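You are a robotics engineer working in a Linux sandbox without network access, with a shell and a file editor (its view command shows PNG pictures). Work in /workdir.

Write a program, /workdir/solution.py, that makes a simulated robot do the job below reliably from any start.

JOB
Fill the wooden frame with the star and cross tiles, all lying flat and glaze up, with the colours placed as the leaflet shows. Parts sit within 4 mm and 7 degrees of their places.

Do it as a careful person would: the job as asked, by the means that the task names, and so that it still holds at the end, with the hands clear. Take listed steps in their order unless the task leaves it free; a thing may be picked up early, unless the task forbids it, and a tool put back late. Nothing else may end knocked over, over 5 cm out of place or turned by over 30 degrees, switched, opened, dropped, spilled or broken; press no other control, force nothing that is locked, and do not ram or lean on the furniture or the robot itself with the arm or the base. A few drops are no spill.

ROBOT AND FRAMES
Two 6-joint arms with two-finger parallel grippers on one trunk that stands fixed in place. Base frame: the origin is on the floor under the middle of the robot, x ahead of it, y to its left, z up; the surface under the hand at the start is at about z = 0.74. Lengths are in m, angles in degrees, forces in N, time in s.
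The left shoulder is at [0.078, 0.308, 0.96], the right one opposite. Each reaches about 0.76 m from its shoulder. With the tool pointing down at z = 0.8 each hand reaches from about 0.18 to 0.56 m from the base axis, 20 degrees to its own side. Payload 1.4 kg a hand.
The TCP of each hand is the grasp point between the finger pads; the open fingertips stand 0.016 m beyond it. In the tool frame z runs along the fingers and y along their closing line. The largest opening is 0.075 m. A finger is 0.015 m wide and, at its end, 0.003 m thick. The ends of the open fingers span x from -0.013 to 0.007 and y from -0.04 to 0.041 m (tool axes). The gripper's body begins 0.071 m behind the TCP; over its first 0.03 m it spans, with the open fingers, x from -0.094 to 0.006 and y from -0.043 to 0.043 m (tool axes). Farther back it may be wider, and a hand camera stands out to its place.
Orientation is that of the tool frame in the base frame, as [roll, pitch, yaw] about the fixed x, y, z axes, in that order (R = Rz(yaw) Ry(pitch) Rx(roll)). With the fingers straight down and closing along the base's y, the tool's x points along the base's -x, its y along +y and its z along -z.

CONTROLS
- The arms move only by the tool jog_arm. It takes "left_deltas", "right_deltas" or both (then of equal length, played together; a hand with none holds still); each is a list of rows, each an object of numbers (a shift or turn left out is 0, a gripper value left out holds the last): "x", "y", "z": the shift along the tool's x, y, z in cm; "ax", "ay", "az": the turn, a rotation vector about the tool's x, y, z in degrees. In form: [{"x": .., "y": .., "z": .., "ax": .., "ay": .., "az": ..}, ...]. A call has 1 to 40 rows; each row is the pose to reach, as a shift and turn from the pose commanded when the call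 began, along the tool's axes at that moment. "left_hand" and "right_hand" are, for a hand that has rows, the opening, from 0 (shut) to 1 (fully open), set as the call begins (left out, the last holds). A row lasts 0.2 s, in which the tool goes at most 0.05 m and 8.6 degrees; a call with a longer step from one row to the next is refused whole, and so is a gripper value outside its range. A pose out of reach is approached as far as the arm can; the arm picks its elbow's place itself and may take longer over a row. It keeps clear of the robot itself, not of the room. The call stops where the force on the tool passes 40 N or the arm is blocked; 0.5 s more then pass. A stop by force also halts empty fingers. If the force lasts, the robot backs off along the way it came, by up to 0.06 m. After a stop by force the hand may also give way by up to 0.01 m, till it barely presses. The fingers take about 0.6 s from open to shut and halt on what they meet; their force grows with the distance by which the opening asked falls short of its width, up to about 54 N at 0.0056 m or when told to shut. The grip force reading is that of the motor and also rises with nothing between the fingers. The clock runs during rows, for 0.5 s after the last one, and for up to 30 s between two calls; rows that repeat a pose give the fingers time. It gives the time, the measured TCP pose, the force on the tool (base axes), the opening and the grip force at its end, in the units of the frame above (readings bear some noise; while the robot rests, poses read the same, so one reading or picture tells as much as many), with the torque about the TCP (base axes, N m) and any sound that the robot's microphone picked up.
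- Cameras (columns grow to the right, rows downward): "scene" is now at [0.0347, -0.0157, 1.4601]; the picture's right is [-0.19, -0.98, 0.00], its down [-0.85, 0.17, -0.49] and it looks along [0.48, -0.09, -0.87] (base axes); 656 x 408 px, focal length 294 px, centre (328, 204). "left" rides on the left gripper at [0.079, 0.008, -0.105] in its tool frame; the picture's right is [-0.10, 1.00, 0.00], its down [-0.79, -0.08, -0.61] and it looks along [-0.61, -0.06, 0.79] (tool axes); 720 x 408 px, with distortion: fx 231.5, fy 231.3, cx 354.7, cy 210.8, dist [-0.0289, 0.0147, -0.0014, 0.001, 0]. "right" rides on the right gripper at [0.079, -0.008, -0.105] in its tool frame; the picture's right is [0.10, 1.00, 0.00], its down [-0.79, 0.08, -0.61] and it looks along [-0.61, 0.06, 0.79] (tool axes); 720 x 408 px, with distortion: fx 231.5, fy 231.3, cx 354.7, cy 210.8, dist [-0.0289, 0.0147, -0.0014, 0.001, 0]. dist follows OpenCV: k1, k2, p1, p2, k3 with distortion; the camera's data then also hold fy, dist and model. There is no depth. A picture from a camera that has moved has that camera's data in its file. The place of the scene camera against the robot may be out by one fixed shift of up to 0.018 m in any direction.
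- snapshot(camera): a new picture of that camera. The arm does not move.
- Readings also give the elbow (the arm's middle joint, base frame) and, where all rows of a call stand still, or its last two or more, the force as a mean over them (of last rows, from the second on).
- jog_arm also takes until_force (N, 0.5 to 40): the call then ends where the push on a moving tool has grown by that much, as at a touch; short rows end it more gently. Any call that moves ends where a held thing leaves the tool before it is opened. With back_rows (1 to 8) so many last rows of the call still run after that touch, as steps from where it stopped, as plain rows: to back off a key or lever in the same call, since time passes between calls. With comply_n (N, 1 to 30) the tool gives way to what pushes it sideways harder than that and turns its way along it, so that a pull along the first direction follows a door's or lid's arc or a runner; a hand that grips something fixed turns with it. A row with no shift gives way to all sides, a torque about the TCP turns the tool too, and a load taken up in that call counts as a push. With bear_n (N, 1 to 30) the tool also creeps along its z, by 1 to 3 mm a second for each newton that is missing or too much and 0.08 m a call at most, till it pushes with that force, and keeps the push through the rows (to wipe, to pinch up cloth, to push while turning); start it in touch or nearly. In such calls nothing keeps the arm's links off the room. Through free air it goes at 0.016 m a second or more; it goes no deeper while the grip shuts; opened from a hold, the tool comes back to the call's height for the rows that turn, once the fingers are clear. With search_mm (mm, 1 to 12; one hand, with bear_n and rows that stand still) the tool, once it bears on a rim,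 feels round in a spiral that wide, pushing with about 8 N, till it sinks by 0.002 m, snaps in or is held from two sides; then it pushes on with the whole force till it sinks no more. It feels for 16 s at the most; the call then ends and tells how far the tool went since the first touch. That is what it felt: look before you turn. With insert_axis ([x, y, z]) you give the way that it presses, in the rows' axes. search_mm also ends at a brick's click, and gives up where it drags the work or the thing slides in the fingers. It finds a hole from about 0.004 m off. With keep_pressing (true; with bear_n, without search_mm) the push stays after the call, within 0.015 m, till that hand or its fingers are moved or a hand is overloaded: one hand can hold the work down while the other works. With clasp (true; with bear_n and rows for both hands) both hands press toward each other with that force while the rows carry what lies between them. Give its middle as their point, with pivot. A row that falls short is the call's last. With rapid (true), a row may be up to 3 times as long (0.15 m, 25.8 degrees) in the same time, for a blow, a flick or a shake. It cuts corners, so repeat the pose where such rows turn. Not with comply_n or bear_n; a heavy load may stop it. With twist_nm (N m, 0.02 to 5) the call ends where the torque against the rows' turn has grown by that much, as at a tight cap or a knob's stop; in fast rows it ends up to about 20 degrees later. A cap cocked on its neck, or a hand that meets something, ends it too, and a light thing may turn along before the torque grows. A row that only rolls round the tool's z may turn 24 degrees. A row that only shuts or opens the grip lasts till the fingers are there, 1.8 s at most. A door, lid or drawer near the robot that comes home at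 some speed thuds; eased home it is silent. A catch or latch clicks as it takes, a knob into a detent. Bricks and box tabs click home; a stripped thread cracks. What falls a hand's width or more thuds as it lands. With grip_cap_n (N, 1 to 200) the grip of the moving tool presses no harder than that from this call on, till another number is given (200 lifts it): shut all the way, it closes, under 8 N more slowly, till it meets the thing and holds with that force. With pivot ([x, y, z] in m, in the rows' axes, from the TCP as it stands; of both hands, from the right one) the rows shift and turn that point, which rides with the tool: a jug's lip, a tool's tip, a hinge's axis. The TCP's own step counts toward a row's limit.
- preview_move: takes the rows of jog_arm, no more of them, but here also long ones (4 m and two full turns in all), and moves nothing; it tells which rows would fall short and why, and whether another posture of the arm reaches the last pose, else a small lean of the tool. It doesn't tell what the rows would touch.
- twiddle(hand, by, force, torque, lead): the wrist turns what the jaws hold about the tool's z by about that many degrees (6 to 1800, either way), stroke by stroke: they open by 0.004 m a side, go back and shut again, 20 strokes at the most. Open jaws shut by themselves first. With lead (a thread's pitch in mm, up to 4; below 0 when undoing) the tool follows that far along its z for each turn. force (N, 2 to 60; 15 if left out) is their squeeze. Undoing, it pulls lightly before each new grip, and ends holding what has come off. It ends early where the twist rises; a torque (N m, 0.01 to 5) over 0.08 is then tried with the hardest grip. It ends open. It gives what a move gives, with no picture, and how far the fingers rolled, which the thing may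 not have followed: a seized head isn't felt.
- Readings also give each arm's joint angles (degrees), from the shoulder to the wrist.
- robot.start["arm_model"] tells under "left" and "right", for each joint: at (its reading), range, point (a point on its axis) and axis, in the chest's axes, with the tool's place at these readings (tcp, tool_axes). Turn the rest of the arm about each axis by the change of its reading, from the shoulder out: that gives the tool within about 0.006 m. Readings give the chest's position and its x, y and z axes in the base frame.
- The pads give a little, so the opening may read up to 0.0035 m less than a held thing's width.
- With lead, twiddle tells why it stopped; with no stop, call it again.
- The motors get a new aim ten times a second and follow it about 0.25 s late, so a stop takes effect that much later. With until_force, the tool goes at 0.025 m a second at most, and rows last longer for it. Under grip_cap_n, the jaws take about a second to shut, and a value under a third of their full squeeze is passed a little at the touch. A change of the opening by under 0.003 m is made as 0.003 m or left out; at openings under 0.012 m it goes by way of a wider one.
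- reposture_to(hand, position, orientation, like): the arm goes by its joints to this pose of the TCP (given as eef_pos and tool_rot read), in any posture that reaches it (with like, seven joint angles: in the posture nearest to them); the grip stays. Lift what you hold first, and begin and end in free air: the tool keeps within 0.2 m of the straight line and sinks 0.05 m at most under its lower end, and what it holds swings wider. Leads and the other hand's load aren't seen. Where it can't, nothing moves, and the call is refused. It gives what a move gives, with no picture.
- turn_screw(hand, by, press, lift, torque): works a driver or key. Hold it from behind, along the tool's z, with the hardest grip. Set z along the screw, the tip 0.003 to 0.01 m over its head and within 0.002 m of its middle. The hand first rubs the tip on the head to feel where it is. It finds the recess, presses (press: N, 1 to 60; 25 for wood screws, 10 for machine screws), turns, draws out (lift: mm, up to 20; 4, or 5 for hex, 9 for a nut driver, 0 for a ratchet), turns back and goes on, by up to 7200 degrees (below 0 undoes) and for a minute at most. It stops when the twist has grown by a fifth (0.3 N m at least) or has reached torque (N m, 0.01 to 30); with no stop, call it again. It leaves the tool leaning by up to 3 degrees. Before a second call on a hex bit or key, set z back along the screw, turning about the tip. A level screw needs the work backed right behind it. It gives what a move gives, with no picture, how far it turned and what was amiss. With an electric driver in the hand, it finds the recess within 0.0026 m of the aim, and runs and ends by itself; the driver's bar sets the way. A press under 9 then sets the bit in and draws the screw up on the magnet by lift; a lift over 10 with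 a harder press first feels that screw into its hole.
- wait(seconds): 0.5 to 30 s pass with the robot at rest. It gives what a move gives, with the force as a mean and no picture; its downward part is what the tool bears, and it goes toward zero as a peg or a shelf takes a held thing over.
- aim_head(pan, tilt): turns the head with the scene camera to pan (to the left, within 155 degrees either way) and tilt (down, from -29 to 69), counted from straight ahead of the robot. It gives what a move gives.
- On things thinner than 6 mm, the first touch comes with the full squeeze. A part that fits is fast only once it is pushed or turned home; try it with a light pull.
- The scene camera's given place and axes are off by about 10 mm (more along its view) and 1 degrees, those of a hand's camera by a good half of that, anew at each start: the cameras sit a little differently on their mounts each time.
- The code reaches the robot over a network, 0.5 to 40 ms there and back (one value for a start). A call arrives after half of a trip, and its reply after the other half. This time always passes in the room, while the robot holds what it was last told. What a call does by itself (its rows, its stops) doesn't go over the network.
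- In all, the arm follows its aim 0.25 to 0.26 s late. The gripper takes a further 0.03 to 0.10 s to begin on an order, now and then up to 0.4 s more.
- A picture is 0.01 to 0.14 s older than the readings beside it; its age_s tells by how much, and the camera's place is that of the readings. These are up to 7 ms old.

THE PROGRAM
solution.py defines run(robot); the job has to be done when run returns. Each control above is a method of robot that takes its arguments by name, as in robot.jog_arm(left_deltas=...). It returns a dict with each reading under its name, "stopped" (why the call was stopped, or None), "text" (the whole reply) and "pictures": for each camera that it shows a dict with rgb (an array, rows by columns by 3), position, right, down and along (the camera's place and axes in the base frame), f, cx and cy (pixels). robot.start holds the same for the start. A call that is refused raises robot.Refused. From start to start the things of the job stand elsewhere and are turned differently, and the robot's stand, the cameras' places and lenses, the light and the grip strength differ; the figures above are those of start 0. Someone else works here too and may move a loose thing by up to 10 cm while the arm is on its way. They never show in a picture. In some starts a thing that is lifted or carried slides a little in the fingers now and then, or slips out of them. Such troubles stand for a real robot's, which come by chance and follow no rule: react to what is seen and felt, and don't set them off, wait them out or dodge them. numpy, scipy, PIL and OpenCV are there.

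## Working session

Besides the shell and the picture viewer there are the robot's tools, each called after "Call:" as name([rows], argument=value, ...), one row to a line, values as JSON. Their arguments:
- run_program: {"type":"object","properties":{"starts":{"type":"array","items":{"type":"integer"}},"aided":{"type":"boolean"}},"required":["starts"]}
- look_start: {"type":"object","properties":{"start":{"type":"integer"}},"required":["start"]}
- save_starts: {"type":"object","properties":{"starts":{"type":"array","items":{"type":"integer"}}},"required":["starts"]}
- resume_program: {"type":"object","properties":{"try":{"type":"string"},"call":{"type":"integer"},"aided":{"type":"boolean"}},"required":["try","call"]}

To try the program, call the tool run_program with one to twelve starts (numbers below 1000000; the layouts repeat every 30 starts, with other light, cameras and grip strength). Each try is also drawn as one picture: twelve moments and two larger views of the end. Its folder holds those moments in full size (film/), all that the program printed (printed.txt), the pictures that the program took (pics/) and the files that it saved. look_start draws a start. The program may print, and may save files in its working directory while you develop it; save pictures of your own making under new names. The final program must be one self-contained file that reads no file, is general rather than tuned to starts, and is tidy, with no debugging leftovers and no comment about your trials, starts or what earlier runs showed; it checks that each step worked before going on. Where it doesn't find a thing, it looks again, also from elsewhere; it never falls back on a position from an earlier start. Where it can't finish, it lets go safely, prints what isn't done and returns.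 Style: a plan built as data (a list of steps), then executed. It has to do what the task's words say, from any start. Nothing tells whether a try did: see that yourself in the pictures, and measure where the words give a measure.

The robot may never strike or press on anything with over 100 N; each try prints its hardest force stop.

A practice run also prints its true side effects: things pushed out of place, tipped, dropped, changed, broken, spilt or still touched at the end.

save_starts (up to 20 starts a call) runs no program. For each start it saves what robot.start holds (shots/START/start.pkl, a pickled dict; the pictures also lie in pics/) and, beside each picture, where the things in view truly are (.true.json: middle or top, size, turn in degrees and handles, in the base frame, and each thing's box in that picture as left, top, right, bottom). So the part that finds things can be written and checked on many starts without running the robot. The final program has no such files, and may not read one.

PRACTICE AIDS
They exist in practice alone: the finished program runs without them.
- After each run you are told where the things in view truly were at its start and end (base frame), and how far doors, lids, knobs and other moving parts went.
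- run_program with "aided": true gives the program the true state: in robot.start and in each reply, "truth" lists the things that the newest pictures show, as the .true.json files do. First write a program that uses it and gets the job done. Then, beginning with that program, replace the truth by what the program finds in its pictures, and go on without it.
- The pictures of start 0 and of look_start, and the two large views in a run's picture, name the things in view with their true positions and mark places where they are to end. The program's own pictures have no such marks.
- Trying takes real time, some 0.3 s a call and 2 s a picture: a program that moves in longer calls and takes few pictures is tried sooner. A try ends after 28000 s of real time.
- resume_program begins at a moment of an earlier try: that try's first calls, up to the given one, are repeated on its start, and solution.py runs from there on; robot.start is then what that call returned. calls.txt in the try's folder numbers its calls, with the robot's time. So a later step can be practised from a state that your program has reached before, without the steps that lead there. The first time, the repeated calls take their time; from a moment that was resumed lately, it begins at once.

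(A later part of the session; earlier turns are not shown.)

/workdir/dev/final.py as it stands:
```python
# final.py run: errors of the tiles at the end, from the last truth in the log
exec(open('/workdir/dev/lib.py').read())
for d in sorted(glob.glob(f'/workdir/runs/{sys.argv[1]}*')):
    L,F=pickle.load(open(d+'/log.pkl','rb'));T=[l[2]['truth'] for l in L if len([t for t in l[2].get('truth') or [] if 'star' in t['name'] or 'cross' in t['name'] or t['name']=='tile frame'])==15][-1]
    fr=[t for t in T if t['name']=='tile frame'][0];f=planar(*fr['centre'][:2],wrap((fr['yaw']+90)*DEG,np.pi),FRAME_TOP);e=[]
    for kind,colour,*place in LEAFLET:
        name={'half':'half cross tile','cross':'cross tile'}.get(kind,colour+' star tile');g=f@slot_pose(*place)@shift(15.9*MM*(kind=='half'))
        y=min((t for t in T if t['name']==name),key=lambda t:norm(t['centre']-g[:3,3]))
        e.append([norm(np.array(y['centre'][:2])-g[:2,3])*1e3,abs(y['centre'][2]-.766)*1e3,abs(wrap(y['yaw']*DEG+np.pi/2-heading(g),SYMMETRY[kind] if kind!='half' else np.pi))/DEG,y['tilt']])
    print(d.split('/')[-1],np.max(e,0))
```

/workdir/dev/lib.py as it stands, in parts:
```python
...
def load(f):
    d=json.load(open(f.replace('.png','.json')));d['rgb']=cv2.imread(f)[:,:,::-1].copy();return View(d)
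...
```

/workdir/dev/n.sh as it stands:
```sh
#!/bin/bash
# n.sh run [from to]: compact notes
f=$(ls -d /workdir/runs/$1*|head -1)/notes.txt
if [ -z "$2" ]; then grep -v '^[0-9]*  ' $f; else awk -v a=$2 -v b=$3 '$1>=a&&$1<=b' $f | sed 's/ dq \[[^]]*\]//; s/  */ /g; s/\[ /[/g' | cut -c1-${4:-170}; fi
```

Call:
run_program(starts=[61,62,63,64,65,67,68,70,73,76,81,82], aided=true)

```text
start 61: the program ran to its end; ended at 760 s after 506 calls; force stops 0; side effects: none; picture: runs/028_start61/film.png
truly, at the start (base frame, m): tile frame middle [0.453, -0.017, 0.757], turned -104.0 degrees; blue star tile middle [0.386, 0.251, 0.754], turned -92.0 degrees; yellow star tile middle [0.475, 0.335, 0.754], turned -66.0 degrees; cross tile middle [0.569, 0.285, 0.754], turned -72.0 degrees; yellow star tile middle [0.39, 0.339, 0.754], turned -53.0 degrees; white star tile middle [0.471, 0.247, 0.754], turned -40.0 degrees; white star tile middle [0.478, 0.424, 0.754], turned -79.0 degrees; blue star tile middle [0.393, 0.427, 0.754], turned -27.0 degrees; half cross tile middle [0.408, -0.218, 0.754], turned -85.0 degrees; cross tile middle [0.572, -0.262, 0.754], turned -100.0 degrees; half cross tile middle [0.408, -0.399, 0.754], turned -98.0 degrees; half cross tile middle [0.407, -0.304, 0.754], turned -20.0 degrees; half cross tile middle [0.459, -0.395, 0.754], turned 85.0 degrees; half cross tile middle [0.469, -0.311, 0.754], turned 100.0 degrees; half cross tile middle [0.474, -0.226, 0.754], turned 175.0 degrees; right tile tray middle [0.53, -0.308, 0.747], turned -90.0 degrees
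truly, at the end (base frame, m): tile frame middle [0.359, 0.0, 0.757], turned -106.0 degrees; blue star tile middle [0.372, -0.07, 0.766], turned -106.0 degrees; yellow star tile middle [0.311, -0.054, 0.766], turned -106.0 degrees; cross tile middle [0.35, -0.03, 0.766], turned -106.0 degrees; yellow star tile middle [0.406, 0.053, 0.766], turned -106.0 degrees; white star tile middle [0.389, -0.008, 0.766], turned -61.0 degrees; white star tile middle [0.328, 0.008, 0.766], turned -151.0 degrees; blue star tile middle [0.345, 0.07, 0.766], turned -105.0 degrees; half cross tile middle [0.337, -0.077, 0.766], turned -16.0 degrees; cross tile middle [0.368, 0.031, 0.766], turned -106.0 degrees; half cross tile middle [0.396, -0.044, 0.766], turned 73.0 degrees; half cross tile middle [0.414, 0.018, 0.766], turned 75.0 degrees; half cross tile middle [0.304, -0.018, 0.766], turned -105.0 degrees; half cross tile middle [0.321, 0.044, 0.766], turned -107.0 degrees; half cross tile middle [0.38, 0.077, 0.766], turned 164.0 degrees; yellow t-shirt middle [0.351, -0.609, 0.773], its own corners (two of the hem, then the upper outer ends) [[0.287, -0.604, 0.741], [0.325, -0.614, 0.741], [0.376, -0.702, 0.741], [0.301, -0.53, 0.741]], the middle of its top edge [0.448, -0.625, 0.741], 22% lying open

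start 62: the program ran to its end; ended at 949 s after 606 calls; force stops 0; side effects: none; picture: runs/028_start62/film.png
truly, at the start (base frame, m): tile frame middle [0.542, -0.117, 0.757], turned -98.0 degrees; blue star tile middle [0.463, 0.119, 0.754], turned -87.0 degrees; yellow star tile middle [0.543, 0.212, 0.754], turned -61.0 degrees; cross tile middle [0.642, 0.171, 0.754], turned -67.0 degrees; yellow star tile middle [0.458, 0.207, 0.754], turned -48.0 degrees; white star tile middle [0.548, 0.124, 0.754], turned -35.0 degrees; white star tile middle [0.538, 0.3, 0.754], turned -74.0 degrees; blue star tile middle [0.453, 0.295, 0.754], turned -22.0 degrees; half cross tile middle [0.44, -0.32, 0.754], turned -85.0 degrees; cross tile middle [0.604, -0.364, 0.754], turned -100.0 degrees; half cross tile middle [0.439, -0.501, 0.754], turned -98.0 degrees; half cross tile middle [0.439, -0.406, 0.754], turned -20.0 degrees; half cross tile middle [0.491, -0.497, 0.754], turned 85.0 degrees; half cross tile middle [0.501, -0.413, 0.754], turned 100.0 degrees; half cross tile middle [0.506, -0.328, 0.754], turned 175.0 degrees; right tile tray middle [0.562, -0.41, 0.747], turned -90.0 degrees
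truly, at the end (base frame, m): tile frame middle [0.338, -0.047, 0.757], turned -98.0 degrees; blue star tile middle [0.315, 0.021, 0.766], turned -97.0 degrees; yellow star tile middle [0.297, -0.106, 0.766], turned -144.0 degrees; cross tile middle [0.334, -0.079, 0.766], turned -97.0 degrees; yellow star tile middle [0.379, 0.013, 0.766], turned -53.0 degrees; white star tile middle [0.306, -0.043, 0.766], turned -98.0 degrees; white star tile middle [0.37, -0.052, 0.766], turned -99.0 degrees; blue star tile middle [0.361, -0.115, 0.766], turned -99.0 degrees; half cross tile middle [0.326, -0.126, 0.766], turned -8.0 degrees; cross tile middle [0.342, -0.015, 0.766], turned -8.0 degrees; half cross tile middle [0.381, -0.086, 0.766], turned 81.0 degrees; half cross tile middle [0.39, -0.021, 0.766], turned 82.0 degrees; half cross tile middle [0.285, -0.073, 0.766], turned -98.0 degrees; half cross tile middle [0.294, -0.008, 0.766], turned -98.0 degrees; half cross tile middle [0.349, 0.033, 0.766], turned 172.0 degrees; yellow t-shirt middle [0.401, -0.709, 0.773], its own corners (two of the hem, then the upper outer ends) [[0.337, -0.704, 0.741], [0.375, -0.714, 0.741], [0.426, -0.802, 0.741], [0.351, -0.63, 0.741]], the middle of its top edge [0.498, -0.725, 0.741], 22% lying open
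Setback in pull_frame(): the frame is not in the hand

start 63: the program ran to its end; ended at 866 s after 568 calls; force stops 0; side effects: none; picture: runs/028_start63/film.png
truly, at the start (base frame, m): tile frame middle [0.498, 0.039, 0.757], turned -103.0 degrees; blue star tile middle [0.405, 0.242, 0.754], turned -90.0 degrees; yellow star tile middle [0.49, 0.33, 0.754], turned -64.0 degrees; cross tile middle [0.586, 0.283, 0.754], turned -70.0 degrees; yellow star tile middle [0.405, 0.33, 0.754], turned -51.0 degrees; white star tile middle [0.49, 0.242, 0.754], turned -38.0 degrees; white star tile middle [0.49, 0.418, 0.754], turned -77.0 degrees; blue star tile middle [0.405, 0.418, 0.754], turned -25.0 degrees; half cross tile middle [0.389, -0.202, 0.754], turned -84.0 degrees; cross tile middle [0.553, -0.243, 0.754], turned -99.0 degrees; half cross tile middle [0.391, -0.382, 0.754], turned -97.0 degrees; half cross tile middle [0.39, -0.288, 0.754], turned -19.0 degrees; half cross tile middle [0.442, -0.378, 0.754], turned 86.0 degrees; half cross tile middle [0.451, -0.294, 0.754], turned 101.0 degrees; half cross tile middle [0.455, -0.209, 0.754], turned 176.0 degrees; left tile tray middle [0.538, 0.33, 0.747], turned -90.0 degrees
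truly, at the end (base frame, m): tile frame middle [0.361, 0.012, 0.757], turned -96.0 degrees; blue star tile middle [0.385, -0.055, 0.766], turned -96.0 degrees; yellow star tile middle [0.322, -0.049, 0.766], turned -141.0 degrees; cross tile middle [0.357, -0.02, 0.766], turned -96.0 degrees; yellow star tile middle [0.399, 0.072, 0.766], turned -97.0 degrees; white star tile middle [0.393, 0.008, 0.766], turned -50.0 degrees; white star tile middle [0.328, 0.014, 0.766], turned -141.0 degrees; blue star tile middle [0.335, 0.08, 0.766], turned -51.0 degrees; half cross tile middle [0.351, -0.068, 0.766], turned -6.0 degrees; cross tile middle [0.364, 0.043, 0.766], turned -95.0 degrees; half cross tile middle [0.405, -0.025, 0.766], turned 84.0 degrees; half cross tile middle [0.412, 0.039, 0.766], turned 84.0 degrees; half cross tile middle [0.31, -0.016, 0.766], turned -96.0 degrees; half cross tile middle [0.316, 0.047, 0.766], turned -96.0 degrees; half cross tile middle [0.368, 0.092, 0.766], turned 174.0 degrees; yellow t-shirt middle [0.351, -0.609, 0.773], its own corners (two of the hem, then the upper outer ends) [[0.287, -0.604, 0.741], [0.325, -0.614, 0.741], [0.376, -0.702, 0.741], [0.301, -0.53, 0.741]], the middle of its top edge [0.448, -0.625, 0.741], 22% lying open
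Setback in lay('half', 'teal', 0, 3, -90): the tile does not lie flat
Setback in lay('half', 'teal', 0, -3, 90): things have changed about the tile

start 64: the program ran to its end; ended at 825 s after 564 calls; force stops 0; side effects: none; picture: runs/028_start64/film.png
truly, at the start (base frame, m): tile frame middle [0.489, 0.08, 0.757], turned -92.0 degrees; blue star tile middle [0.405, 0.308, 0.754], turned -92.0 degrees; yellow star tile middle [0.493, 0.393, 0.754], turned -66.0 degrees; cross tile middle [0.587, 0.342, 0.754], turned -72.0 degrees; yellow star tile middle [0.408, 0.396, 0.754], turned -53.0 degrees; white star tile middle [0.49, 0.304, 0.754], turned -40.0 degrees; white star tile middle [0.497, 0.481, 0.754], turned -79.0 degrees; blue star tile middle [0.412, 0.484, 0.754], turned -27.0 degrees; half cross tile middle [0.386, -0.181, 0.754], turned -86.0 degrees; cross tile middle [0.55, -0.227, 0.754], turned -101.0 degrees; half cross tile middle [0.384, -0.362, 0.754], turned -99.0 degrees; half cross tile middle [0.385, -0.267, 0.754], turned -21.0 degrees; half cross tile middle [0.435, -0.359, 0.754], turned 84.0 degrees; half cross tile middle [0.447, -0.275, 0.754], turned 99.0 degrees; half cross tile middle [0.452, -0.19, 0.754], turned 174.0 degrees; yellow t-shirt middle [0.352, -0.559, 0.773], its own corners (two of the hem, then the upper outer ends) [[0.287, -0.554, 0.741], [0.325, -0.563, 0.741], [0.376, -0.652, 0.741], [0.302, -0.48, 0.741]], the middle of its top edge [0.448, -0.575, 0.741], 22% lying open
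truly, at the end (base frame, m): tile frame middle [0.356, 0.072, 0.757], turned -91.0 degrees; blue star tile middle [0.387, 0.008, 0.766], turned -136.0 degrees; yellow star tile middle [0.323, 0.009, 0.766], turned -136.0 degrees; cross tile middle [0.356, 0.04, 0.766], turned -91.0 degrees; yellow star tile middle [0.39, 0.136, 0.766], turned -90.0 degrees; white star tile middle [0.389, 0.071, 0.766], turned -46.0 degrees; white star tile middle [0.325, 0.073, 0.766], turned -90.0 degrees; blue star tile middle [0.325, 0.136, 0.766], turned -90.0 degrees; half cross tile middle [0.308, 0.041, 0.766], turned -91.0 degrees; cross tile middle [0.357, 0.104, 0.766], turned -90.0 degrees; half cross tile middle [0.356, -0.008, 0.766], turned -1.0 degrees; half cross tile middle [0.405, 0.102, 0.766], turned 89.0 degrees; half cross tile middle [0.357, 0.152, 0.766], turned 179.0 degrees; half cross tile middle [0.404, 0.039, 0.766], turned 88.0 degrees; half cross tile middle [0.309, 0.104, 0.766], turned -90.0 degrees; yellow t-shirt middle [0.352, -0.559, 0.773], its own corners (two of the hem, then the upper outer ends) [[0.287, -0.554, 0.741], [0.325, -0.563, 0.741], [0.376, -0.652, 0.741], [0.302, -0.48, 0.741]], the middle of its top edge [0.448, -0.575, 0.741], 22% lying open

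start 65: the program ran to its end; ended at 808 s after 544 calls; force stops 0; side effects: none; picture: runs/028_start65/film.png
truly, at the start (base frame, m): tile frame middle [0.469, -0.033, 0.757], turned -122.0 degrees; blue star tile middle [0.407, 0.202, 0.754], turned -89.0 degrees; yellow star tile middle [0.49, 0.292, 0.754], turned -63.0 degrees; cross tile middle [0.587, 0.248, 0.754], turned -69.0 degrees; yellow star tile middle [0.405, 0.29, 0.754], turned -50.0 degrees; white star tile middle [0.492, 0.204, 0.754], turned -37.0 degrees; white star tile middle [0.488, 0.381, 0.754], turned -76.0 degrees; blue star tile middle [0.403, 0.379, 0.754], turned -24.0 degrees; half cross tile middle [0.377, -0.271, 0.754], turned -82.0 degrees; cross tile middle [0.544, -0.304, 0.754], turned -97.0 degrees; half cross tile middle [0.388, -0.451, 0.754], turned -95.0 degrees; half cross tile middle [0.382, -0.357, 0.754], turned -17.0 degrees; half cross tile middle [0.439, -0.444, 0.754], turned 88.0 degrees; half cross tile middle [0.444, -0.36, 0.754], turned 103.0 degrees; half cross tile middle [0.443, -0.275, 0.754], turned 178.0 degrees; left tile tray middle [0.538, 0.293, 0.747], turned -89.0 degrees
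truly, at the end (base frame, m): tile frame middle [0.37, -0.007, 0.757], turned -98.0 degrees; blue star tile middle [0.393, -0.075, 0.766], turned -98.0 degrees; yellow star tile middle [0.33, -0.066, 0.766], turned -98.0 degrees; cross tile middle [0.365, -0.039, 0.766], turned -97.0 degrees; yellow star tile middle [0.409, 0.052, 0.766], turned -98.0 degrees; white star tile middle [0.402, -0.012, 0.766], turned -53.0 degrees; white star tile middle [0.338, -0.003, 0.766], turned -98.0 degrees; blue star tile middle [0.346, 0.06, 0.766], turned -52.0 degrees; half cross tile middle [0.359, -0.086, 0.766], turned -8.0 degrees; cross tile middle [0.373, 0.024, 0.766], turned -97.0 degrees; half cross tile middle [0.413, -0.046, 0.766], turned 81.0 degrees; half cross tile middle [0.421, 0.018, 0.766], turned 83.0 degrees; half cross tile middle [0.318, -0.033, 0.766], turned -98.0 degrees; half cross tile middle [0.326, 0.03, 0.766], turned -97.0 degrees; half cross tile middle [0.379, 0.072, 0.766], turned 173.0 degrees; yellow t-shirt middle [0.351, -0.659, 0.773], its own corners (two of the hem, then the upper outer ends) [[0.287, -0.654, 0.741], [0.325, -0.664, 0.741], [0.376, -0.752, 0.741], [0.301, -0.58, 0.741]], the middle of its top edge [0.448, -0.675, 0.741], 22% lying open

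start 67: the program ran to its end; ended at 1027 s after 660 calls; force stops 0; side effects: none; picture: runs/028_start67/film.png
truly, at the start (base frame, m): tile frame middle [0.58, -0.155, 0.757], turned -76.0 degrees; blue star tile middle [0.479, 0.096, 0.754], turned -93.0 degrees; yellow star tile middle [0.568, 0.18, 0.754], turned -67.0 degrees; cross tile middle [0.662, 0.129, 0.754], turned -73.0 degrees; yellow star tile middle [0.483, 0.184, 0.754], turned -54.0 degrees; white star tile middle [0.564, 0.092, 0.754], turned -41.0 degrees; white star tile middle [0.572, 0.268, 0.754], turned -80.0 degrees; blue star tile middle [0.487, 0.273, 0.754], turned -28.0 degrees; half cross tile middle [0.492, -0.369, 0.754], turned -90.0 degrees; cross tile middle [0.652, -0.426, 0.754], turned -105.0 degrees; half cross tile middle [0.477, -0.549, 0.754], turned -103.0 degrees; half cross tile middle [0.485, -0.455, 0.754], turned -25.0 degrees; half cross tile middle [0.528, -0.549, 0.754], turned 80.0 degrees; half cross tile middle [0.546, -0.466, 0.754], turned 95.0 degrees; half cross tile middle [0.557, -0.383, 0.754], turned 170.0 degrees; yellow t-shirt middle [0.451, -0.759, 0.773], its own corners (two of the hem, then the upper outer ends) [[0.387, -0.754, 0.741], [0.425, -0.764, 0.741], [0.476, -0.852, 0.741], [0.401, -0.68, 0.741]], the middle of its top edge [0.548, -0.775, 0.741], 22% lying open
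truly, at the end (base frame, m): tile frame middle [0.376, -0.068, 0.757], turned -98.0 degrees; blue star tile middle [0.399, -0.137, 0.766], turned -99.0 degrees; yellow star tile middle [0.335, -0.127, 0.766], turned -144.0 degrees; cross tile middle [0.372, -0.101, 0.766], turned -99.0 degrees; yellow star tile middle [0.417, -0.01, 0.766], turned -52.0 degrees; white star tile middle [0.346, -0.064, 0.766], turned -54.0 degrees; white star tile middle [0.408, -0.074, 0.766], turned -99.0 degrees; blue star tile middle [0.355, -0.001, 0.766], turned -53.0 degrees; half cross tile middle [0.419, -0.107, 0.766], turned 81.0 degrees; cross tile middle [0.382, -0.037, 0.766], turned -8.0 degrees; half cross tile middle [0.364, -0.147, 0.766], turned -8.0 degrees; half cross tile middle [0.428, -0.044, 0.766], turned 81.0 degrees; half cross tile middle [0.323, -0.093, 0.766], turned -99.0 degrees; half cross tile middle [0.333, -0.031, 0.766], turned -99.0 degrees; half cross tile middle [0.388, 0.01, 0.766], turned 172.0 degrees; yellow t-shirt middle [0.451, -0.759, 0.773], its own corners (two of the hem, then the upper outer ends) [[0.387, -0.754, 0.741], [0.425, -0.764, 0.741], [0.476, -0.852, 0.741], [0.401, -0.68, 0.741]], the middle of its top edge [0.548, -0.775, 0.741], 22% lying open
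Setback in pull_frame(): the frame has been moved
Setback in lay('star', 'blue', 1, -2, 0): things have changed about the tile

start 68: the program ran to its end; ended at 942 s after 622 calls; force stops 0; side effects: none; picture: runs/028_start68/film.png
truly, at the start (base frame, m): tile frame middle [0.521, 0.055, 0.757], turned -82.0 degrees; blue star tile middle [0.46, 0.33, 0.754], turned -95.0 degrees; yellow star tile middle [0.553, 0.411, 0.754], turned -69.0 degrees; cross tile middle [0.644, 0.356, 0.754], turned -75.0 degrees; yellow star tile middle [0.468, 0.418, 0.754], turned -56.0 degrees; white star tile middle [0.545, 0.323, 0.754], turned -43.0 degrees; white star tile middle [0.561, 0.499, 0.754], turned -82.0 degrees; blue star tile middle [0.476, 0.506, 0.754], turned -30.0 degrees; half cross tile middle [0.445, -0.173, 0.754], turned -85.0 degrees; cross tile middle [0.609, -0.216, 0.754], turned -100.0 degrees; half cross tile middle [0.445, -0.353, 0.754], turned -98.0 degrees; half cross tile middle [0.445, -0.259, 0.754], turned -20.0 degrees; half cross tile middle [0.497, -0.35, 0.754], turned 85.0 degrees; half cross tile middle [0.507, -0.265, 0.754], turned 100.0 degrees; half cross tile middle [0.511, -0.181, 0.754], turned 175.0 degrees; yellow t-shirt middle [0.401, -0.559, 0.773], its own corners (two of the hem, then the upper outer ends) [[0.337, -0.554, 0.741], [0.375, -0.564, 0.741], [0.426, -0.652, 0.741], [0.351, -0.48, 0.741]], the middle of its top edge [0.498, -0.575, 0.741], 22% lying open
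truly, at the end (base frame, m): tile frame middle [0.343, 0.02, 0.757], turned -98.0 degrees; blue star tile middle [0.365, -0.048, 0.766], turned -144.0 degrees; yellow star tile middle [0.302, -0.039, 0.766], turned -8.0 degrees; cross tile middle [0.34, -0.012, 0.766], turned 171.0 degrees; yellow star tile middle [0.385, 0.079, 0.766], turned -98.0 degrees; white star tile middle [0.376, 0.015, 0.766], turned -144.0 degrees; white star tile middle [0.313, 0.024, 0.766], turned -143.0 degrees; blue star tile middle [0.322, 0.088, 0.766], turned -99.0 degrees; half cross tile middle [0.331, -0.059, 0.766], turned -8.0 degrees; cross tile middle [0.349, 0.051, 0.766], turned -8.0 degrees; half cross tile middle [0.387, -0.02, 0.766], turned 82.0 degrees; half cross tile middle [0.396, 0.045, 0.766], turned 81.0 degrees; half cross tile middle [0.29, -0.006, 0.766], turned -98.0 degrees; half cross tile middle [0.3, 0.058, 0.766], turned -100.0 degrees; half cross tile middle [0.355, 0.099, 0.766], turned 172.0 degrees; yellow t-shirt middle [0.401, -0.559, 0.773], its own corners (two of the hem, then the upper outer ends) [[0.337, -0.554, 0.741], [0.375, -0.564, 0.741], [0.426, -0.652, 0.741], [0.351, -0.48, 0.741]], the middle of its top edge [0.498, -0.575, 0.741], 22% lying open
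Setback in pull_frame(): the frame is not in the hand
Setback in lay('half', 'teal', 2, 1, 180): the tile does not go down in its slot

start 70: the program ran to its end; ended at 730 s after 488 calls; force stops 0; side effects: none; picture: runs/028_start70/film.png
truly, at the start (base frame, m): tile frame middle [0.493, 0.004, 0.757], turned -82.0 degrees; blue star tile middle [0.382, 0.218, 0.754], turned -91.0 degrees; yellow star tile middle [0.469, 0.305, 0.754], turned -65.0 degrees; cross tile middle [0.564, 0.257, 0.754], turned -71.0 degrees; yellow star tile middle [0.384, 0.306, 0.754], turned -52.0 degrees; white star tile middle [0.467, 0.216, 0.754], turned -39.0 degrees; white star tile middle [0.47, 0.393, 0.754], turned -78.0 degrees; blue star tile middle [0.385, 0.394, 0.754], turned -26.0 degrees; half cross tile middle [0.377, -0.238, 0.754], turned -83.0 degrees; cross tile middle [0.542, -0.277, 0.754], turned -98.0 degrees; half cross tile middle [0.382, -0.418, 0.754], turned -96.0 degrees; half cross tile middle [0.379, -0.324, 0.754], turned -18.0 degrees; half cross tile middle [0.433, -0.413, 0.754], turned 87.0 degrees; half cross tile middle [0.441, -0.329, 0.754], turned 102.0 degrees; half cross tile middle [0.443, -0.244, 0.754], turned 177.0 degrees; right tile tray middle [0.502, -0.325, 0.747], turned -88.0 degrees
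truly, at the end (base frame, m): tile frame middle [0.358, 0.006, 0.757], turned -97.0 degrees; blue star tile middle [0.383, -0.061, 0.766], turned -97.0 degrees; yellow star tile middle [0.32, -0.055, 0.766], turned -142.0 degrees; cross tile middle [0.355, -0.026, 0.766], turned -96.0 degrees; yellow star tile middle [0.397, 0.067, 0.766], turned -97.0 degrees; white star tile middle [0.39, 0.002, 0.766], turned -51.0 degrees; white star tile middle [0.327, 0.009, 0.766], turned -96.0 degrees; blue star tile middle [0.333, 0.073, 0.766], turned -53.0 degrees; half cross tile middle [0.349, -0.074, 0.766], turned -7.0 degrees; cross tile middle [0.362, 0.038, 0.766], turned -7.0 degrees; half cross tile middle [0.402, -0.031, 0.766], turned 84.0 degrees; half cross tile middle [0.41, 0.034, 0.766], turned 83.0 degrees; half cross tile middle [0.306, -0.021, 0.766], turned -97.0 degrees; half cross tile middle [0.314, 0.043, 0.766], turned -95.0 degrees; half cross tile middle [0.367, 0.086, 0.766], turned 174.0 degrees; yellow t-shirt middle [0.351, -0.609, 0.773], its own corners (two of the hem, then the upper outer ends) [[0.287, -0.604, 0.741], [0.325, -0.614, 0.741], [0.376, -0.702, 0.741], [0.301, -0.53, 0.741]], the middle of its top edge [0.448, -0.625, 0.741], 22% lying open

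start 73: the program ran to its end; ended at 981 s after 627 calls; force stops 0; side effects: none; picture: runs/028_start73/film.png
truly, at the start (base frame, m): tile frame middle [0.515, 0.045, 0.757], turned -108.0 degrees; blue star tile middle [0.37, 0.322, 0.754], turned -96.0 degrees; yellow star tile middle [0.464, 0.4, 0.754], turned -70.0 degrees; cross tile middle [0.555, 0.343, 0.754], turned -76.0 degrees; yellow star tile middle [0.38, 0.409, 0.754], turned -57.0 degrees; white star tile middle [0.455, 0.312, 0.754], turned -44.0 degrees; white star tile middle [0.474, 0.488, 0.754], turned -83.0 degrees; blue star tile middle [0.39, 0.497, 0.754], turned -31.0 degrees; half cross tile middle [0.391, -0.173, 0.754], turned -83.0 degrees; cross tile middle [0.556, -0.211, 0.754], turned -98.0 degrees; half cross tile middle [0.396, -0.353, 0.754], turned -96.0 degrees; half cross tile middle [0.393, -0.258, 0.754], turned -18.0 degrees; half cross tile middle [0.448, -0.348, 0.754], turned 87.0 degrees; half cross tile middle [0.455, -0.263, 0.754], turned 102.0 degrees; half cross tile middle [0.457, -0.178, 0.754], turned 177.0 degrees; left tile tray middle [0.512, 0.395, 0.747], turned -96.0 degrees
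truly, at the end (base frame, m): tile frame middle [0.356, 0.028, 0.757], turned -100.0 degrees; blue star tile middle [0.334, 0.097, 0.766], turned -145.0 degrees; yellow star tile middle [0.314, -0.03, 0.766], turned -100.0 degrees; cross tile middle [0.36, 0.059, 0.766], turned -99.0 degrees; yellow star tile middle [0.398, 0.086, 0.766], turned -99.0 degrees; white star tile middle [0.387, 0.023, 0.766], turned -100.0 degrees; white star tile middle [0.324, 0.033, 0.766], turned -144.0 degrees; blue star tile middle [0.376, -0.04, 0.766], turned -100.0 degrees; half cross tile middle [0.342, -0.051, 0.766], turned -10.0 degrees; cross tile middle [0.351, -0.003, 0.766], turned -99.0 degrees; half cross tile middle [0.398, -0.011, 0.766], turned 80.0 degrees; half cross tile middle [0.408, 0.053, 0.766], turned 81.0 degrees; half cross tile middle [0.303, 0.004, 0.766], turned -99.0 degrees; half cross tile middle [0.313, 0.067, 0.766], turned -100.0 degrees; half cross tile middle [0.369, 0.107, 0.766], turned 171.0 degrees; yellow t-shirt middle [0.351, -0.559, 0.773], its own corners (two of the hem, then the upper outer ends) [[0.287, -0.554, 0.741], [0.325, -0.564, 0.741], [0.376, -0.652, 0.741], [0.301, -0.48, 0.741]], the middle of its top edge [0.448, -0.575, 0.741], 22% lying open
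Setback in pull_frame(): the frame is not in the hand
Setback in lay('star', 'blue', 1, -2, 0): the tile is not where it was
Setback in inspect(): the tile does not lie flat

start 76: the program ran to its end; ended at 916 s after 603 calls; force stops 0; side effects: none; picture: runs/028_start76/film.png
truly, at the start (base frame, m): tile frame middle [0.493, 0.021, 0.757], turned -76.0 degrees; blue star tile middle [0.406, 0.234, 0.754], turned -78.0 degrees; yellow star tile middle [0.47, 0.338, 0.754], turned -52.0 degrees; cross tile middle [0.574, 0.313, 0.754], turned -58.0 degrees; yellow star tile middle [0.387, 0.32, 0.754], turned -39.0 degrees; white star tile middle [0.489, 0.252, 0.754], turned -26.0 degrees; white star tile middle [0.451, 0.425, 0.754], turned -65.0 degrees; blue star tile middle [0.368, 0.407, 0.754], turned -13.0 degrees; half cross tile middle [0.394, -0.22, 0.754], turned -84.0 degrees; cross tile middle [0.558, -0.261, 0.754], turned -99.0 degrees; half cross tile middle [0.396, -0.4, 0.754], turned -97.0 degrees; half cross tile middle [0.395, -0.306, 0.754], turned -19.0 degrees; half cross tile middle [0.448, -0.396, 0.754], turned 86.0 degrees; half cross tile middle [0.457, -0.311, 0.754], turned 101.0 degrees; half cross tile middle [0.46, -0.227, 0.754], turned 176.0 degrees; left tile tray middle [0.517, 0.349, 0.747], turned -78.0 degrees
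truly, at the end (base frame, m): tile frame middle [0.366, 0.006, 0.757], turned -98.0 degrees; blue star tile middle [0.39, -0.061, 0.766], turned -99.0 degrees; yellow star tile middle [0.326, -0.051, 0.766], turned -143.0 degrees; cross tile middle [0.362, -0.025, 0.766], turned -98.0 degrees; yellow star tile middle [0.408, 0.065, 0.766], turned -54.0 degrees; white star tile middle [0.335, 0.011, 0.766], turned -53.0 degrees; white star tile middle [0.398, 0.002, 0.766], turned -98.0 degrees; blue star tile middle [0.343, 0.074, 0.766], turned -53.0 degrees; half cross tile middle [0.355, -0.073, 0.766], turned -8.0 degrees; cross tile middle [0.371, 0.039, 0.766], turned -98.0 degrees; half cross tile middle [0.41, -0.032, 0.766], turned 82.0 degrees; half cross tile middle [0.419, 0.031, 0.766], turned 82.0 degrees; half cross tile middle [0.314, -0.018, 0.766], turned -98.0 degrees; half cross tile middle [0.323, 0.045, 0.766], turned -98.0 degrees; half cross tile middle [0.377, 0.085, 0.766], turned 172.0 degrees; yellow t-shirt middle [0.351, -0.609, 0.773], its own corners (two of the hem, then the upper outer ends) [[0.287, -0.604, 0.741], [0.325, -0.614, 0.741], [0.376, -0.702, 0.741], [0.301, -0.53, 0.741]], the middle of its top edge [0.448, -0.625, 0.741], 22% lying open
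Setback in lay('half', 'teal', 2, 1, 180): the tile does not go down in its slot

start 81: the program ran to its end; ended at 958 s after 621 calls; force stops 0; side effects: none; picture: runs/028_start81/film.png
truly, at the start (base frame, m): tile frame middle [0.456, 0.024, 0.757], turned -105.0 degrees; blue star tile middle [0.386, 0.266, 0.754], turned -92.0 degrees; yellow star tile middle [0.475, 0.351, 0.754], turned -66.0 degrees; cross tile middle [0.569, 0.301, 0.754], turned -72.0 degrees; yellow star tile middle [0.39, 0.354, 0.754], turned -53.0 degrees; white star tile middle [0.471, 0.263, 0.754], turned -40.0 degrees; white star tile middle [0.478, 0.439, 0.754], turned -79.0 degrees; blue star tile middle [0.393, 0.442, 0.754], turned -27.0 degrees; half cross tile middle [0.396, -0.203, 0.754], turned -87.0 degrees; cross tile middle [0.559, -0.251, 0.754], turned -102.0 degrees; half cross tile middle [0.391, -0.383, 0.754], turned -100.0 degrees; half cross tile middle [0.393, -0.289, 0.754], turned -22.0 degrees; half cross tile middle [0.442, -0.381, 0.754], turned 83.0 degrees; half cross tile middle [0.455, -0.298, 0.754], turned 98.0 degrees; half cross tile middle [0.462, -0.213, 0.754], turned 173.0 degrees; yellow t-shirt middle [0.351, -0.609, 0.773], its own corners (two of the hem, then the upper outer ends) [[0.287, -0.604, 0.741], [0.325, -0.614, 0.741], [0.376, -0.702, 0.741], [0.301, -0.53, 0.741]], the middle of its top edge [0.448, -0.625, 0.741], 22% lying open
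truly, at the end (base frame, m): tile frame middle [0.398, 0.023, 0.757], turned -93.0 degrees; blue star tile middle [0.37, 0.089, 0.766], turned -93.0 degrees; yellow star tile middle [0.362, -0.039, 0.766], turned -93.0 degrees; cross tile middle [0.395, -0.009, 0.766], turned -94.0 degrees; yellow star tile middle [0.434, 0.084, 0.766], turned -95.0 degrees; white star tile middle [0.429, 0.021, 0.766], turned -49.0 degrees; white star tile middle [0.366, 0.025, 0.766], turned -139.0 degrees; blue star tile middle [0.425, -0.042, 0.766], turned -94.0 degrees; half cross tile middle [0.352, 0.057, 0.766], turned -94.0 degrees; cross tile middle [0.399, 0.055, 0.766], turned -94.0 degrees; half cross tile middle [0.444, -0.011, 0.766], turned 86.0 degrees; half cross tile middle [0.448, 0.051, 0.766], turned 86.0 degrees; half cross tile middle [0.348, -0.007, 0.766], turned -94.0 degrees; half cross tile middle [0.392, -0.057, 0.766], turned -3.0 degrees; half cross tile middle [0.404, 0.104, 0.766], turned 176.0 degrees; yellow t-shirt middle [0.351, -0.609, 0.773], its own corners (two of the hem, then the upper outer ends) [[0.287, -0.604, 0.741], [0.325, -0.614, 0.741], [0.376, -0.702, 0.741], [0.301, -0.53, 0.741]], the middle of its top edge [0.448, -0.625, 0.741], 22% lying open
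Setback in pull_frame(): the frame has been moved
Setback in pull_frame(): the frame is not in the hand
Setback in pull_frame(): the frame has been moved
Setback in lay('half', 'teal', 0, 3, -90): the tile does not go down in its slot

start 82: the program ran to its end; ended at 4600 s after 2135 calls; force stops 0; side effects: none; picture: runs/028_start82/film.png
truly, at the start (base frame, m): tile frame middle [0.505, 0.048, 0.757], turned -67.0 degrees; blue star tile middle [0.387, 0.282, 0.754], turned -87.0 degrees; yellow star tile middle [0.468, 0.374, 0.754], turned -61.0 degrees; cross tile middle [0.566, 0.332, 0.754], turned -67.0 degrees; yellow star tile middle [0.383, 0.37, 0.754], turned -48.0 degrees; white star tile middle [0.472, 0.285, 0.754], turned -35.0 degrees; white star tile middle [0.464, 0.462, 0.754], turned -74.0 degrees; blue star tile middle [0.379, 0.458, 0.754], turned -22.0 degrees; half cross tile middle [0.376, -0.17, 0.754], turned -83.0 degrees; cross tile middle [0.542, -0.208, 0.754], turned -98.0 degrees; half cross tile middle [0.382, -0.351, 0.754], turned -96.0 degrees; half cross tile middle [0.378, -0.256, 0.754], turned -18.0 degrees; half cross tile middle [0.433, -0.345, 0.754], turned 87.0 degrees; half cross tile middle [0.441, -0.261, 0.754], turned 102.0 degrees; half cross tile middle [0.442, -0.176, 0.754], turned 177.0 degrees; yellow t-shirt middle [0.352, -0.559, 0.773], its own corners (two of the hem, then the upper outer ends) [[0.287, -0.554, 0.741], [0.325, -0.563, 0.741], [0.376, -0.652, 0.741], [0.302, -0.48, 0.741]], the middle of its top edge [0.448, -0.575, 0.741], 22% lying open
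truly, at the end (base frame, m): tile frame middle [0.368, 0.009, 0.757], turned -95.0 degrees; blue star tile middle [0.395, -0.058, 0.766], turned -94.0 degrees; yellow star tile middle [0.331, -0.053, 0.766], turned -139.0 degrees; cross tile middle [0.366, -0.023, 0.766], turned -95.0 degrees; yellow star tile middle [0.406, 0.07, 0.766], turned -95.0 degrees; white star tile middle [0.401, 0.006, 0.766], turned -49.0 degrees; white star tile middle [0.338, 0.011, 0.766], turned -140.0 degrees; blue star tile middle [0.342, 0.076, 0.766], turned -94.0 degrees; half cross tile middle [0.362, -0.072, 0.766], turned -5.0 degrees; cross tile middle [0.371, 0.04, 0.766], turned -94.0 degrees; half cross tile middle [0.419, 0.037, 0.766], turned 85.0 degrees; half cross tile middle [0.376, -0.259, 0.761], turned -8.0 degrees; half cross tile middle [0.414, -0.026, 0.766], turned 85.0 degrees; half cross tile middle [0.324, 0.044, 0.766], turned -94.0 degrees; half cross tile middle [0.374, 0.089, 0.766], turned 176.0 degrees; yellow t-shirt middle [0.352, -0.559, 0.773], its own corners (two of the hem, then the upper outer ends) [[0.287, -0.554, 0.741], [0.325, -0.563, 0.741], [0.376, -0.652, 0.741], [0.302, -0.48, 0.741]], the middle of its top edge [0.448, -0.575, 0.741], 22% lying open
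Setback in lay('half', 'teal', 2, 1, 180): the arm was stopped on its way
Setback in lay('half', 'teal', -2, -1, 0): no such tile is found
Setback in lay('half', 'teal', -2, -1, 0): no such tile is found
Setback in lay('half', 'teal', -2, -1, 0): no such tile is found
Setback in lay('half', 'teal', -2, -1, 0): no such tile is found
Setback in lay('half', 'teal', -2, -1, 0): no such tile is found
Setback in lay('half', 'teal', -2, -1, 0): the tile is not where it was
Setback in lay('half', 'teal', -2, -1, 0): no such tile is found
Setback in lay('half', 'teal', -2, -1, 0): no such tile is found
Setback in lay('half', 'teal', -2, -1, 0): no such tile is found
Setback in lay('half', 'teal', -2, -1, 0): no such tile is found
Not done: stopped at lay('half', 'teal', -2, -1, 0); tiles not laid: [('half', 'teal', -2, -1, 0)]
```

```bash
cd /workdir; python3 dev/final.py 028 | tail -14; dev/n.sh 028_start82 | head -60 | cut -c1-200
```

```text
028_start61 [1.56 0.   1.   0.  ]
028_start62 [1.17 0.   1.   0.  ]
028_start63 [2. 0. 1. 0.]
028_start64 [1.46 0.   1.   0.  ]
028_start65 [2.27 0.   1.   0.  ]
028_start67 [2.13 0.   1.   0.  ]
028_start68 [1.85 0.   2.   0.  ]
028_start70 [2.06 0.   2.   0.  ]
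028_start73 [2.11 0.   1.   0.  ]
028_start76 [2.23 0.   1.   0.  ]
028_start81 [1.93 0.   2.   0.  ]
028_start82 [63.15  0.    1.    0.  ]
6 SURVEY (503 32 775.0 22.3)
12 CALIBRATE left True [ 7.5  3.7  6.7 -0.4 -0.2  0.4] sc 0.87
20 CALIBRATE right True [-0.1  6.7 -0.5 -0.2  0.2 -0.3] sc 0.87
24 SURVEY (501 52 775.0 22.0)
24 WORK PLACE (340 22 775.0 -8.0)
65 LOOK 463 332 missing 
69 LOOK 463 -268 missing {('half', 'teal'): 6, ('cross', 'teal'): 1}
73 LOOK 553 302 missing {('half', 'teal'): 2, ('cross', 'teal'): 1}
77 LOOK 553 -238 missing {('half', 'teal'): 2, ('cross', 'teal'): 1}
81 LOOK 433 412 missing {('half', 'teal'): 2}
85 LOOK 433 -348 missing {('half', 'teal'): 2}
89 LOOK 300 480 missing {('half', 'teal'): 1}
93 LOOK 430 480 missing {('half', 'teal'): 1}
95 LOOK 560 480 missing {('half', 'teal'): 1}
97 LOOK 560 300 missing {('half', 'teal'): 1}
99 LOOK 430 300 missing {('half', 'teal'): 1}
101 LOOK 300 300 missing {('half', 'teal'): 1}
103 LOOK 300 100 missing {('half', 'teal'): 1}
111 LOOK 430 100 missing {('half', 'teal'): 1}
119 LOOK 560 100 missing {('half', 'teal'): 1}
121 LOOK 560 -100 missing {('half', 'teal'): 1}
125 ROUTE 2.1
127 GRAB right half teal (367 -239 764.1 70.8) tilt 10 w 31 op 51 cost 0.1
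140 INSERT (64 32 0.0 180.0) aside [-1.0 -0.0] q [ 41  62  57  56  82 -43]
141 !!! stopped in row 5 (right hand): the held thing left the tool; the commanded pose is now the measured one []
141 !!! text ['stopped in row 5 (right hand): the held thing left the tool; the commanded pose is now the measured one']
142 TROUBLE in travel the arm was stopped on its way sc 0.66
146 LOOK 375 -181 missing {('half', 'teal'): 1}
148 LOOK 430 -100 missing {('half', 'teal'): 1}
154 TRIANGULATE half teal 0.69 (90 -164 -13.4 -88.9) lean 3
156 LOOK 300 -100 missing {('half', 'teal'): 1}
164 LOOK 463 -268 missing {('half', 'teal'): 1}
166 LOOK 430 -300 missing {('half', 'teal'): 1}
168 LOOK 397 -52 missing {('half', 'teal'): 1}
176 LOOK 300 -300 missing {('half', 'teal'): 1}
178 LOOK 308 -45 missing {('half', 'teal'): 1}
186 LOOK 433 -348 missing {('half', 'teal'): 1}
188 LOOK 553 -238 missing {('half', 'teal'): 1}
190 LOOK 560 -100 missing {('half', 'teal'): 1}
192 LOOK 404 31 missing {('half', 'teal'): 1}
202 LOOK 560 -300 missing {('half', 'teal'): 1}
206 LOOK 314 38 missing {('half', 'teal'): 1}
216 LOOK 430 100 missing {('half', 'teal'): 1}
224 LOOK 300 100 missing {('half', 'teal'): 1}
232 LOOK 410 115 missing {('half', 'teal'): 1}
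240 LOOK 430 -480 missing {('half', 'teal'): 1}
244 LOOK 320 121 missing {('half', 'teal'): 1}
254 LOOK 300 -480 missing {('half', 'teal'): 1}
258 LOOK 560 100 missing {('half', 'teal'): 1}
262 LOOK 560 -480 missing {('half', 'teal'): 1}
266 LOOK 430 300 missing {('half', 'teal'): 1}
270 LOOK 300 300 missing {('half', 'teal'): 1}
272 LOOK 553 302 missing {('half', 'teal'): 1}
274 LOOK 560 300 missing {('half', 'teal'): 1}
276 LOOK 463 332 missing {('half', 'teal'): 1}
278 LOOK 433 412 missing {('half', 'teal'): 1}
280 LOOK 430 480 missing {('half', 'teal'): 1}
282 LOOK 300 480 missing {('half', 'teal'): 1}
284 LOOK 560 480 missing {('half', 'teal'): 1}
286 ROUTE 3.5
```

```bash
cd /workdir; cat dev/ov.py | head -40; cat dev/lib.py | head -40; ls runs/028_start82/pics | sed -n 60,80p; python3 - <<'E'
import pickle
L,F=pickle.load(open('/workdir/runs/028_start82/log.pkl','rb'))
for n in (139,141,142,143,144,145,146,147,148):
    print(n,L[n][0],[(t['centre'],t['yaw'],t['tilt']) for t in (L[n][2].get('truth') or []) if 'half' in t['name'] and abs(t['centre'][2]-.754)>.002], L[n][2].get('right_eef_pos'),L[n][2].get('right_opening'))
E
```

```text
# ov.py run cols scale box|auto|all|tile n...
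exec(open('/workdir/dev/lib.py').read())
L,F,P=runlog(sys.argv[1]);ims=[];mode=sys.argv[4]
COL={'frame':(0,0,255),'tile':(255,0,255),'held':(255,0,255),'laid':(0,255,255),'bad':(255,255,0)}
for n in map(int,sys.argv[5:]):
    n=min(k for k in P if k>=n);v=load(P[n]);v.image=255*(v.image/255)**.8
    items=[(f['edges'].astype(float),f['pose'],COL[f['kind']]) for f in F if f['n']==n and f['kind'] not in os.environ.get('HIDE','')]
    if mode=='tile' and items:
        f=[f for f in F if f['n']==n];f=([x for x in f if x['kind']!='frame'] or f)[0];c=v.project(apply(f['pose'],f['edges'][:,:3].astype(float))).mean(0);box=np.maximum(np.r_[c-[95,80],c+[95,70]],0)
    else: box=None if mode=='all' or (not items and mode in('auto','tile')) else 'auto' if mode=='auto' else tuple(map(int,mode.split(',')))
    ims.append(label(overlay(v,items,float(sys.argv[3]),box,'scene' not in P[n]),str(n)))
sheet(ims,'/workdir/dev/a.png',int(sys.argv[2]))
import json,glob,pickle,sys,os,time
def src(*names):
    return '\n'.join(open('/workdir/src/'+f).read() for f in sorted(os.listdir('/workdir/src')) if f.endswith('.py') and (not names or f[0] in names))
exec(src(*os.environ.get('PARTS','')))
np.set_printoptions(precision=2,suppress=True,linewidth=200)
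def load(f):
    d=json.load(open(f.replace('.png','.json')));d['rgb']=cv2.imread(f)[:,:,::-1].copy();return View(d)
def overlay(v,items,sc=2,box=None,flip=True):
    im=cv2.resize(v.image[:,:,::-1].astype(np.uint8),None,fx=sc,fy=sc,interpolation=cv2.INTER_CUBIC);allp=[]
    for edges,pose,col in items:
        px=v.project(apply(pose,edges[:,:3]));ok=v.shows(px[None])[0];allp.append(px)
        for p,o in zip(px,ok):
            cv2.circle(im,tuple(((p+.5)*sc*16-8).astype(int).tolist()),int(6*sc) if o else 6,col if o else (128,128,128),-1,cv2.LINE_AA,4)
    if isinstance(box,str):
        a=np.vstack(allp);box=np.r_[np.maximum(a.min(0)-20,0),a.max(0)+20]
    if box is not None:
        b=(np.array(box)*sc).astype(int);im=im[b[1]:b[3],b[0]:b[2]]
    return im[::-1,::-1].copy() if flip else im
def label(im,t): cv2.putText(im,t,(4,16),0,.5,(0,0,0),3);cv2.putText(im,t,(4,16),0,.5,(0,255,255),1);return im
def sheet(ims,f,cols=2):
    h=max(i.shape[0] for i in ims);w=max(i.shape[1] for i in ims)
    ims=[np.pad(i,((0,h-i.shape[0]),(0,w-i.shape[1]),(0,0))) for i in ims]
    while len(ims)%cols: ims.append(np.zeros_like(ims[0]))
    cv2.imwrite(f,np.vstack([np.hstack(ims[i:i+cols]) for i in range(0,len(ims),cols)]))
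def runlog(run):
    run=sorted(glob.glob(f'/workdir/runs/{run}*'))[0];L,F=pickle.load(open(run+'/log.pkl','rb'))
    files=[f for f in sorted(glob.glob(run+'/pics/*.png'),key=lambda f:int(f.split('/')[-1].split('_')[0])) if not f.split('/')[-1].startswith('000_')]
    ns=[n for n,l in enumerate(L) if l[0]=='snapshot']
    return L,F,dict(zip(ns,files))
088_right.png
093_left.json
093_left.png
098_right.json
098_right.png
1001_right.json
1001_right.png
1003_right.json
1003_right.png
1005_right.json
1005_right.png
1007_right.json
1007_right.png
1009_right.json
1009_right.png
1011_right.json
1011_right.png
1013_right.json
1013_right.png
1015_right.json
1015_right.png
139 snapshot [] None None
141 jog_arm [([0.376, -0.258, 0.761], -8.0, 90)] [0.3846, -0.2166, 0.814] 0.0
142 reposture_to [([0.376, -0.258, 0.761], -8.0, 90)] [0.3846, -0.2178, 0.8142] 0.0
143 jog_arm [([0.376, -0.258, 0.761], -8.0, 90)] [0.3847, -0.218, 0.8142] 0.0
144 jog_arm [([0.376, -0.258, 0.761], -8.0, 90)] [0.3846, -0.218, 0.8142] 0.006
145 jog_arm [([0.376, -0.258, 0.761], -8.0, 90)] [0.3838, -0.2185, 0.8301] 0.006
146 jog_arm [([0.376, -0.258, 0.761], -8.0, 90)] [0.383, -0.2191, 0.8659] 0.075
147 jog_arm [([0.376, -0.258, 0.761], -8.0, 90)] [0.3255, -0.2216, 0.9018] 0.075
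148 snapshot [([0.376, -0.258, 0.761], -8.0, 90)] None None
```

```bash
cd /workdir; rm -f dev/a.png; HIDE=frame,bad,laid python3 dev/ov.py 028_start82 2 1 all 139 148 166 178
```

```text
(no output)
```

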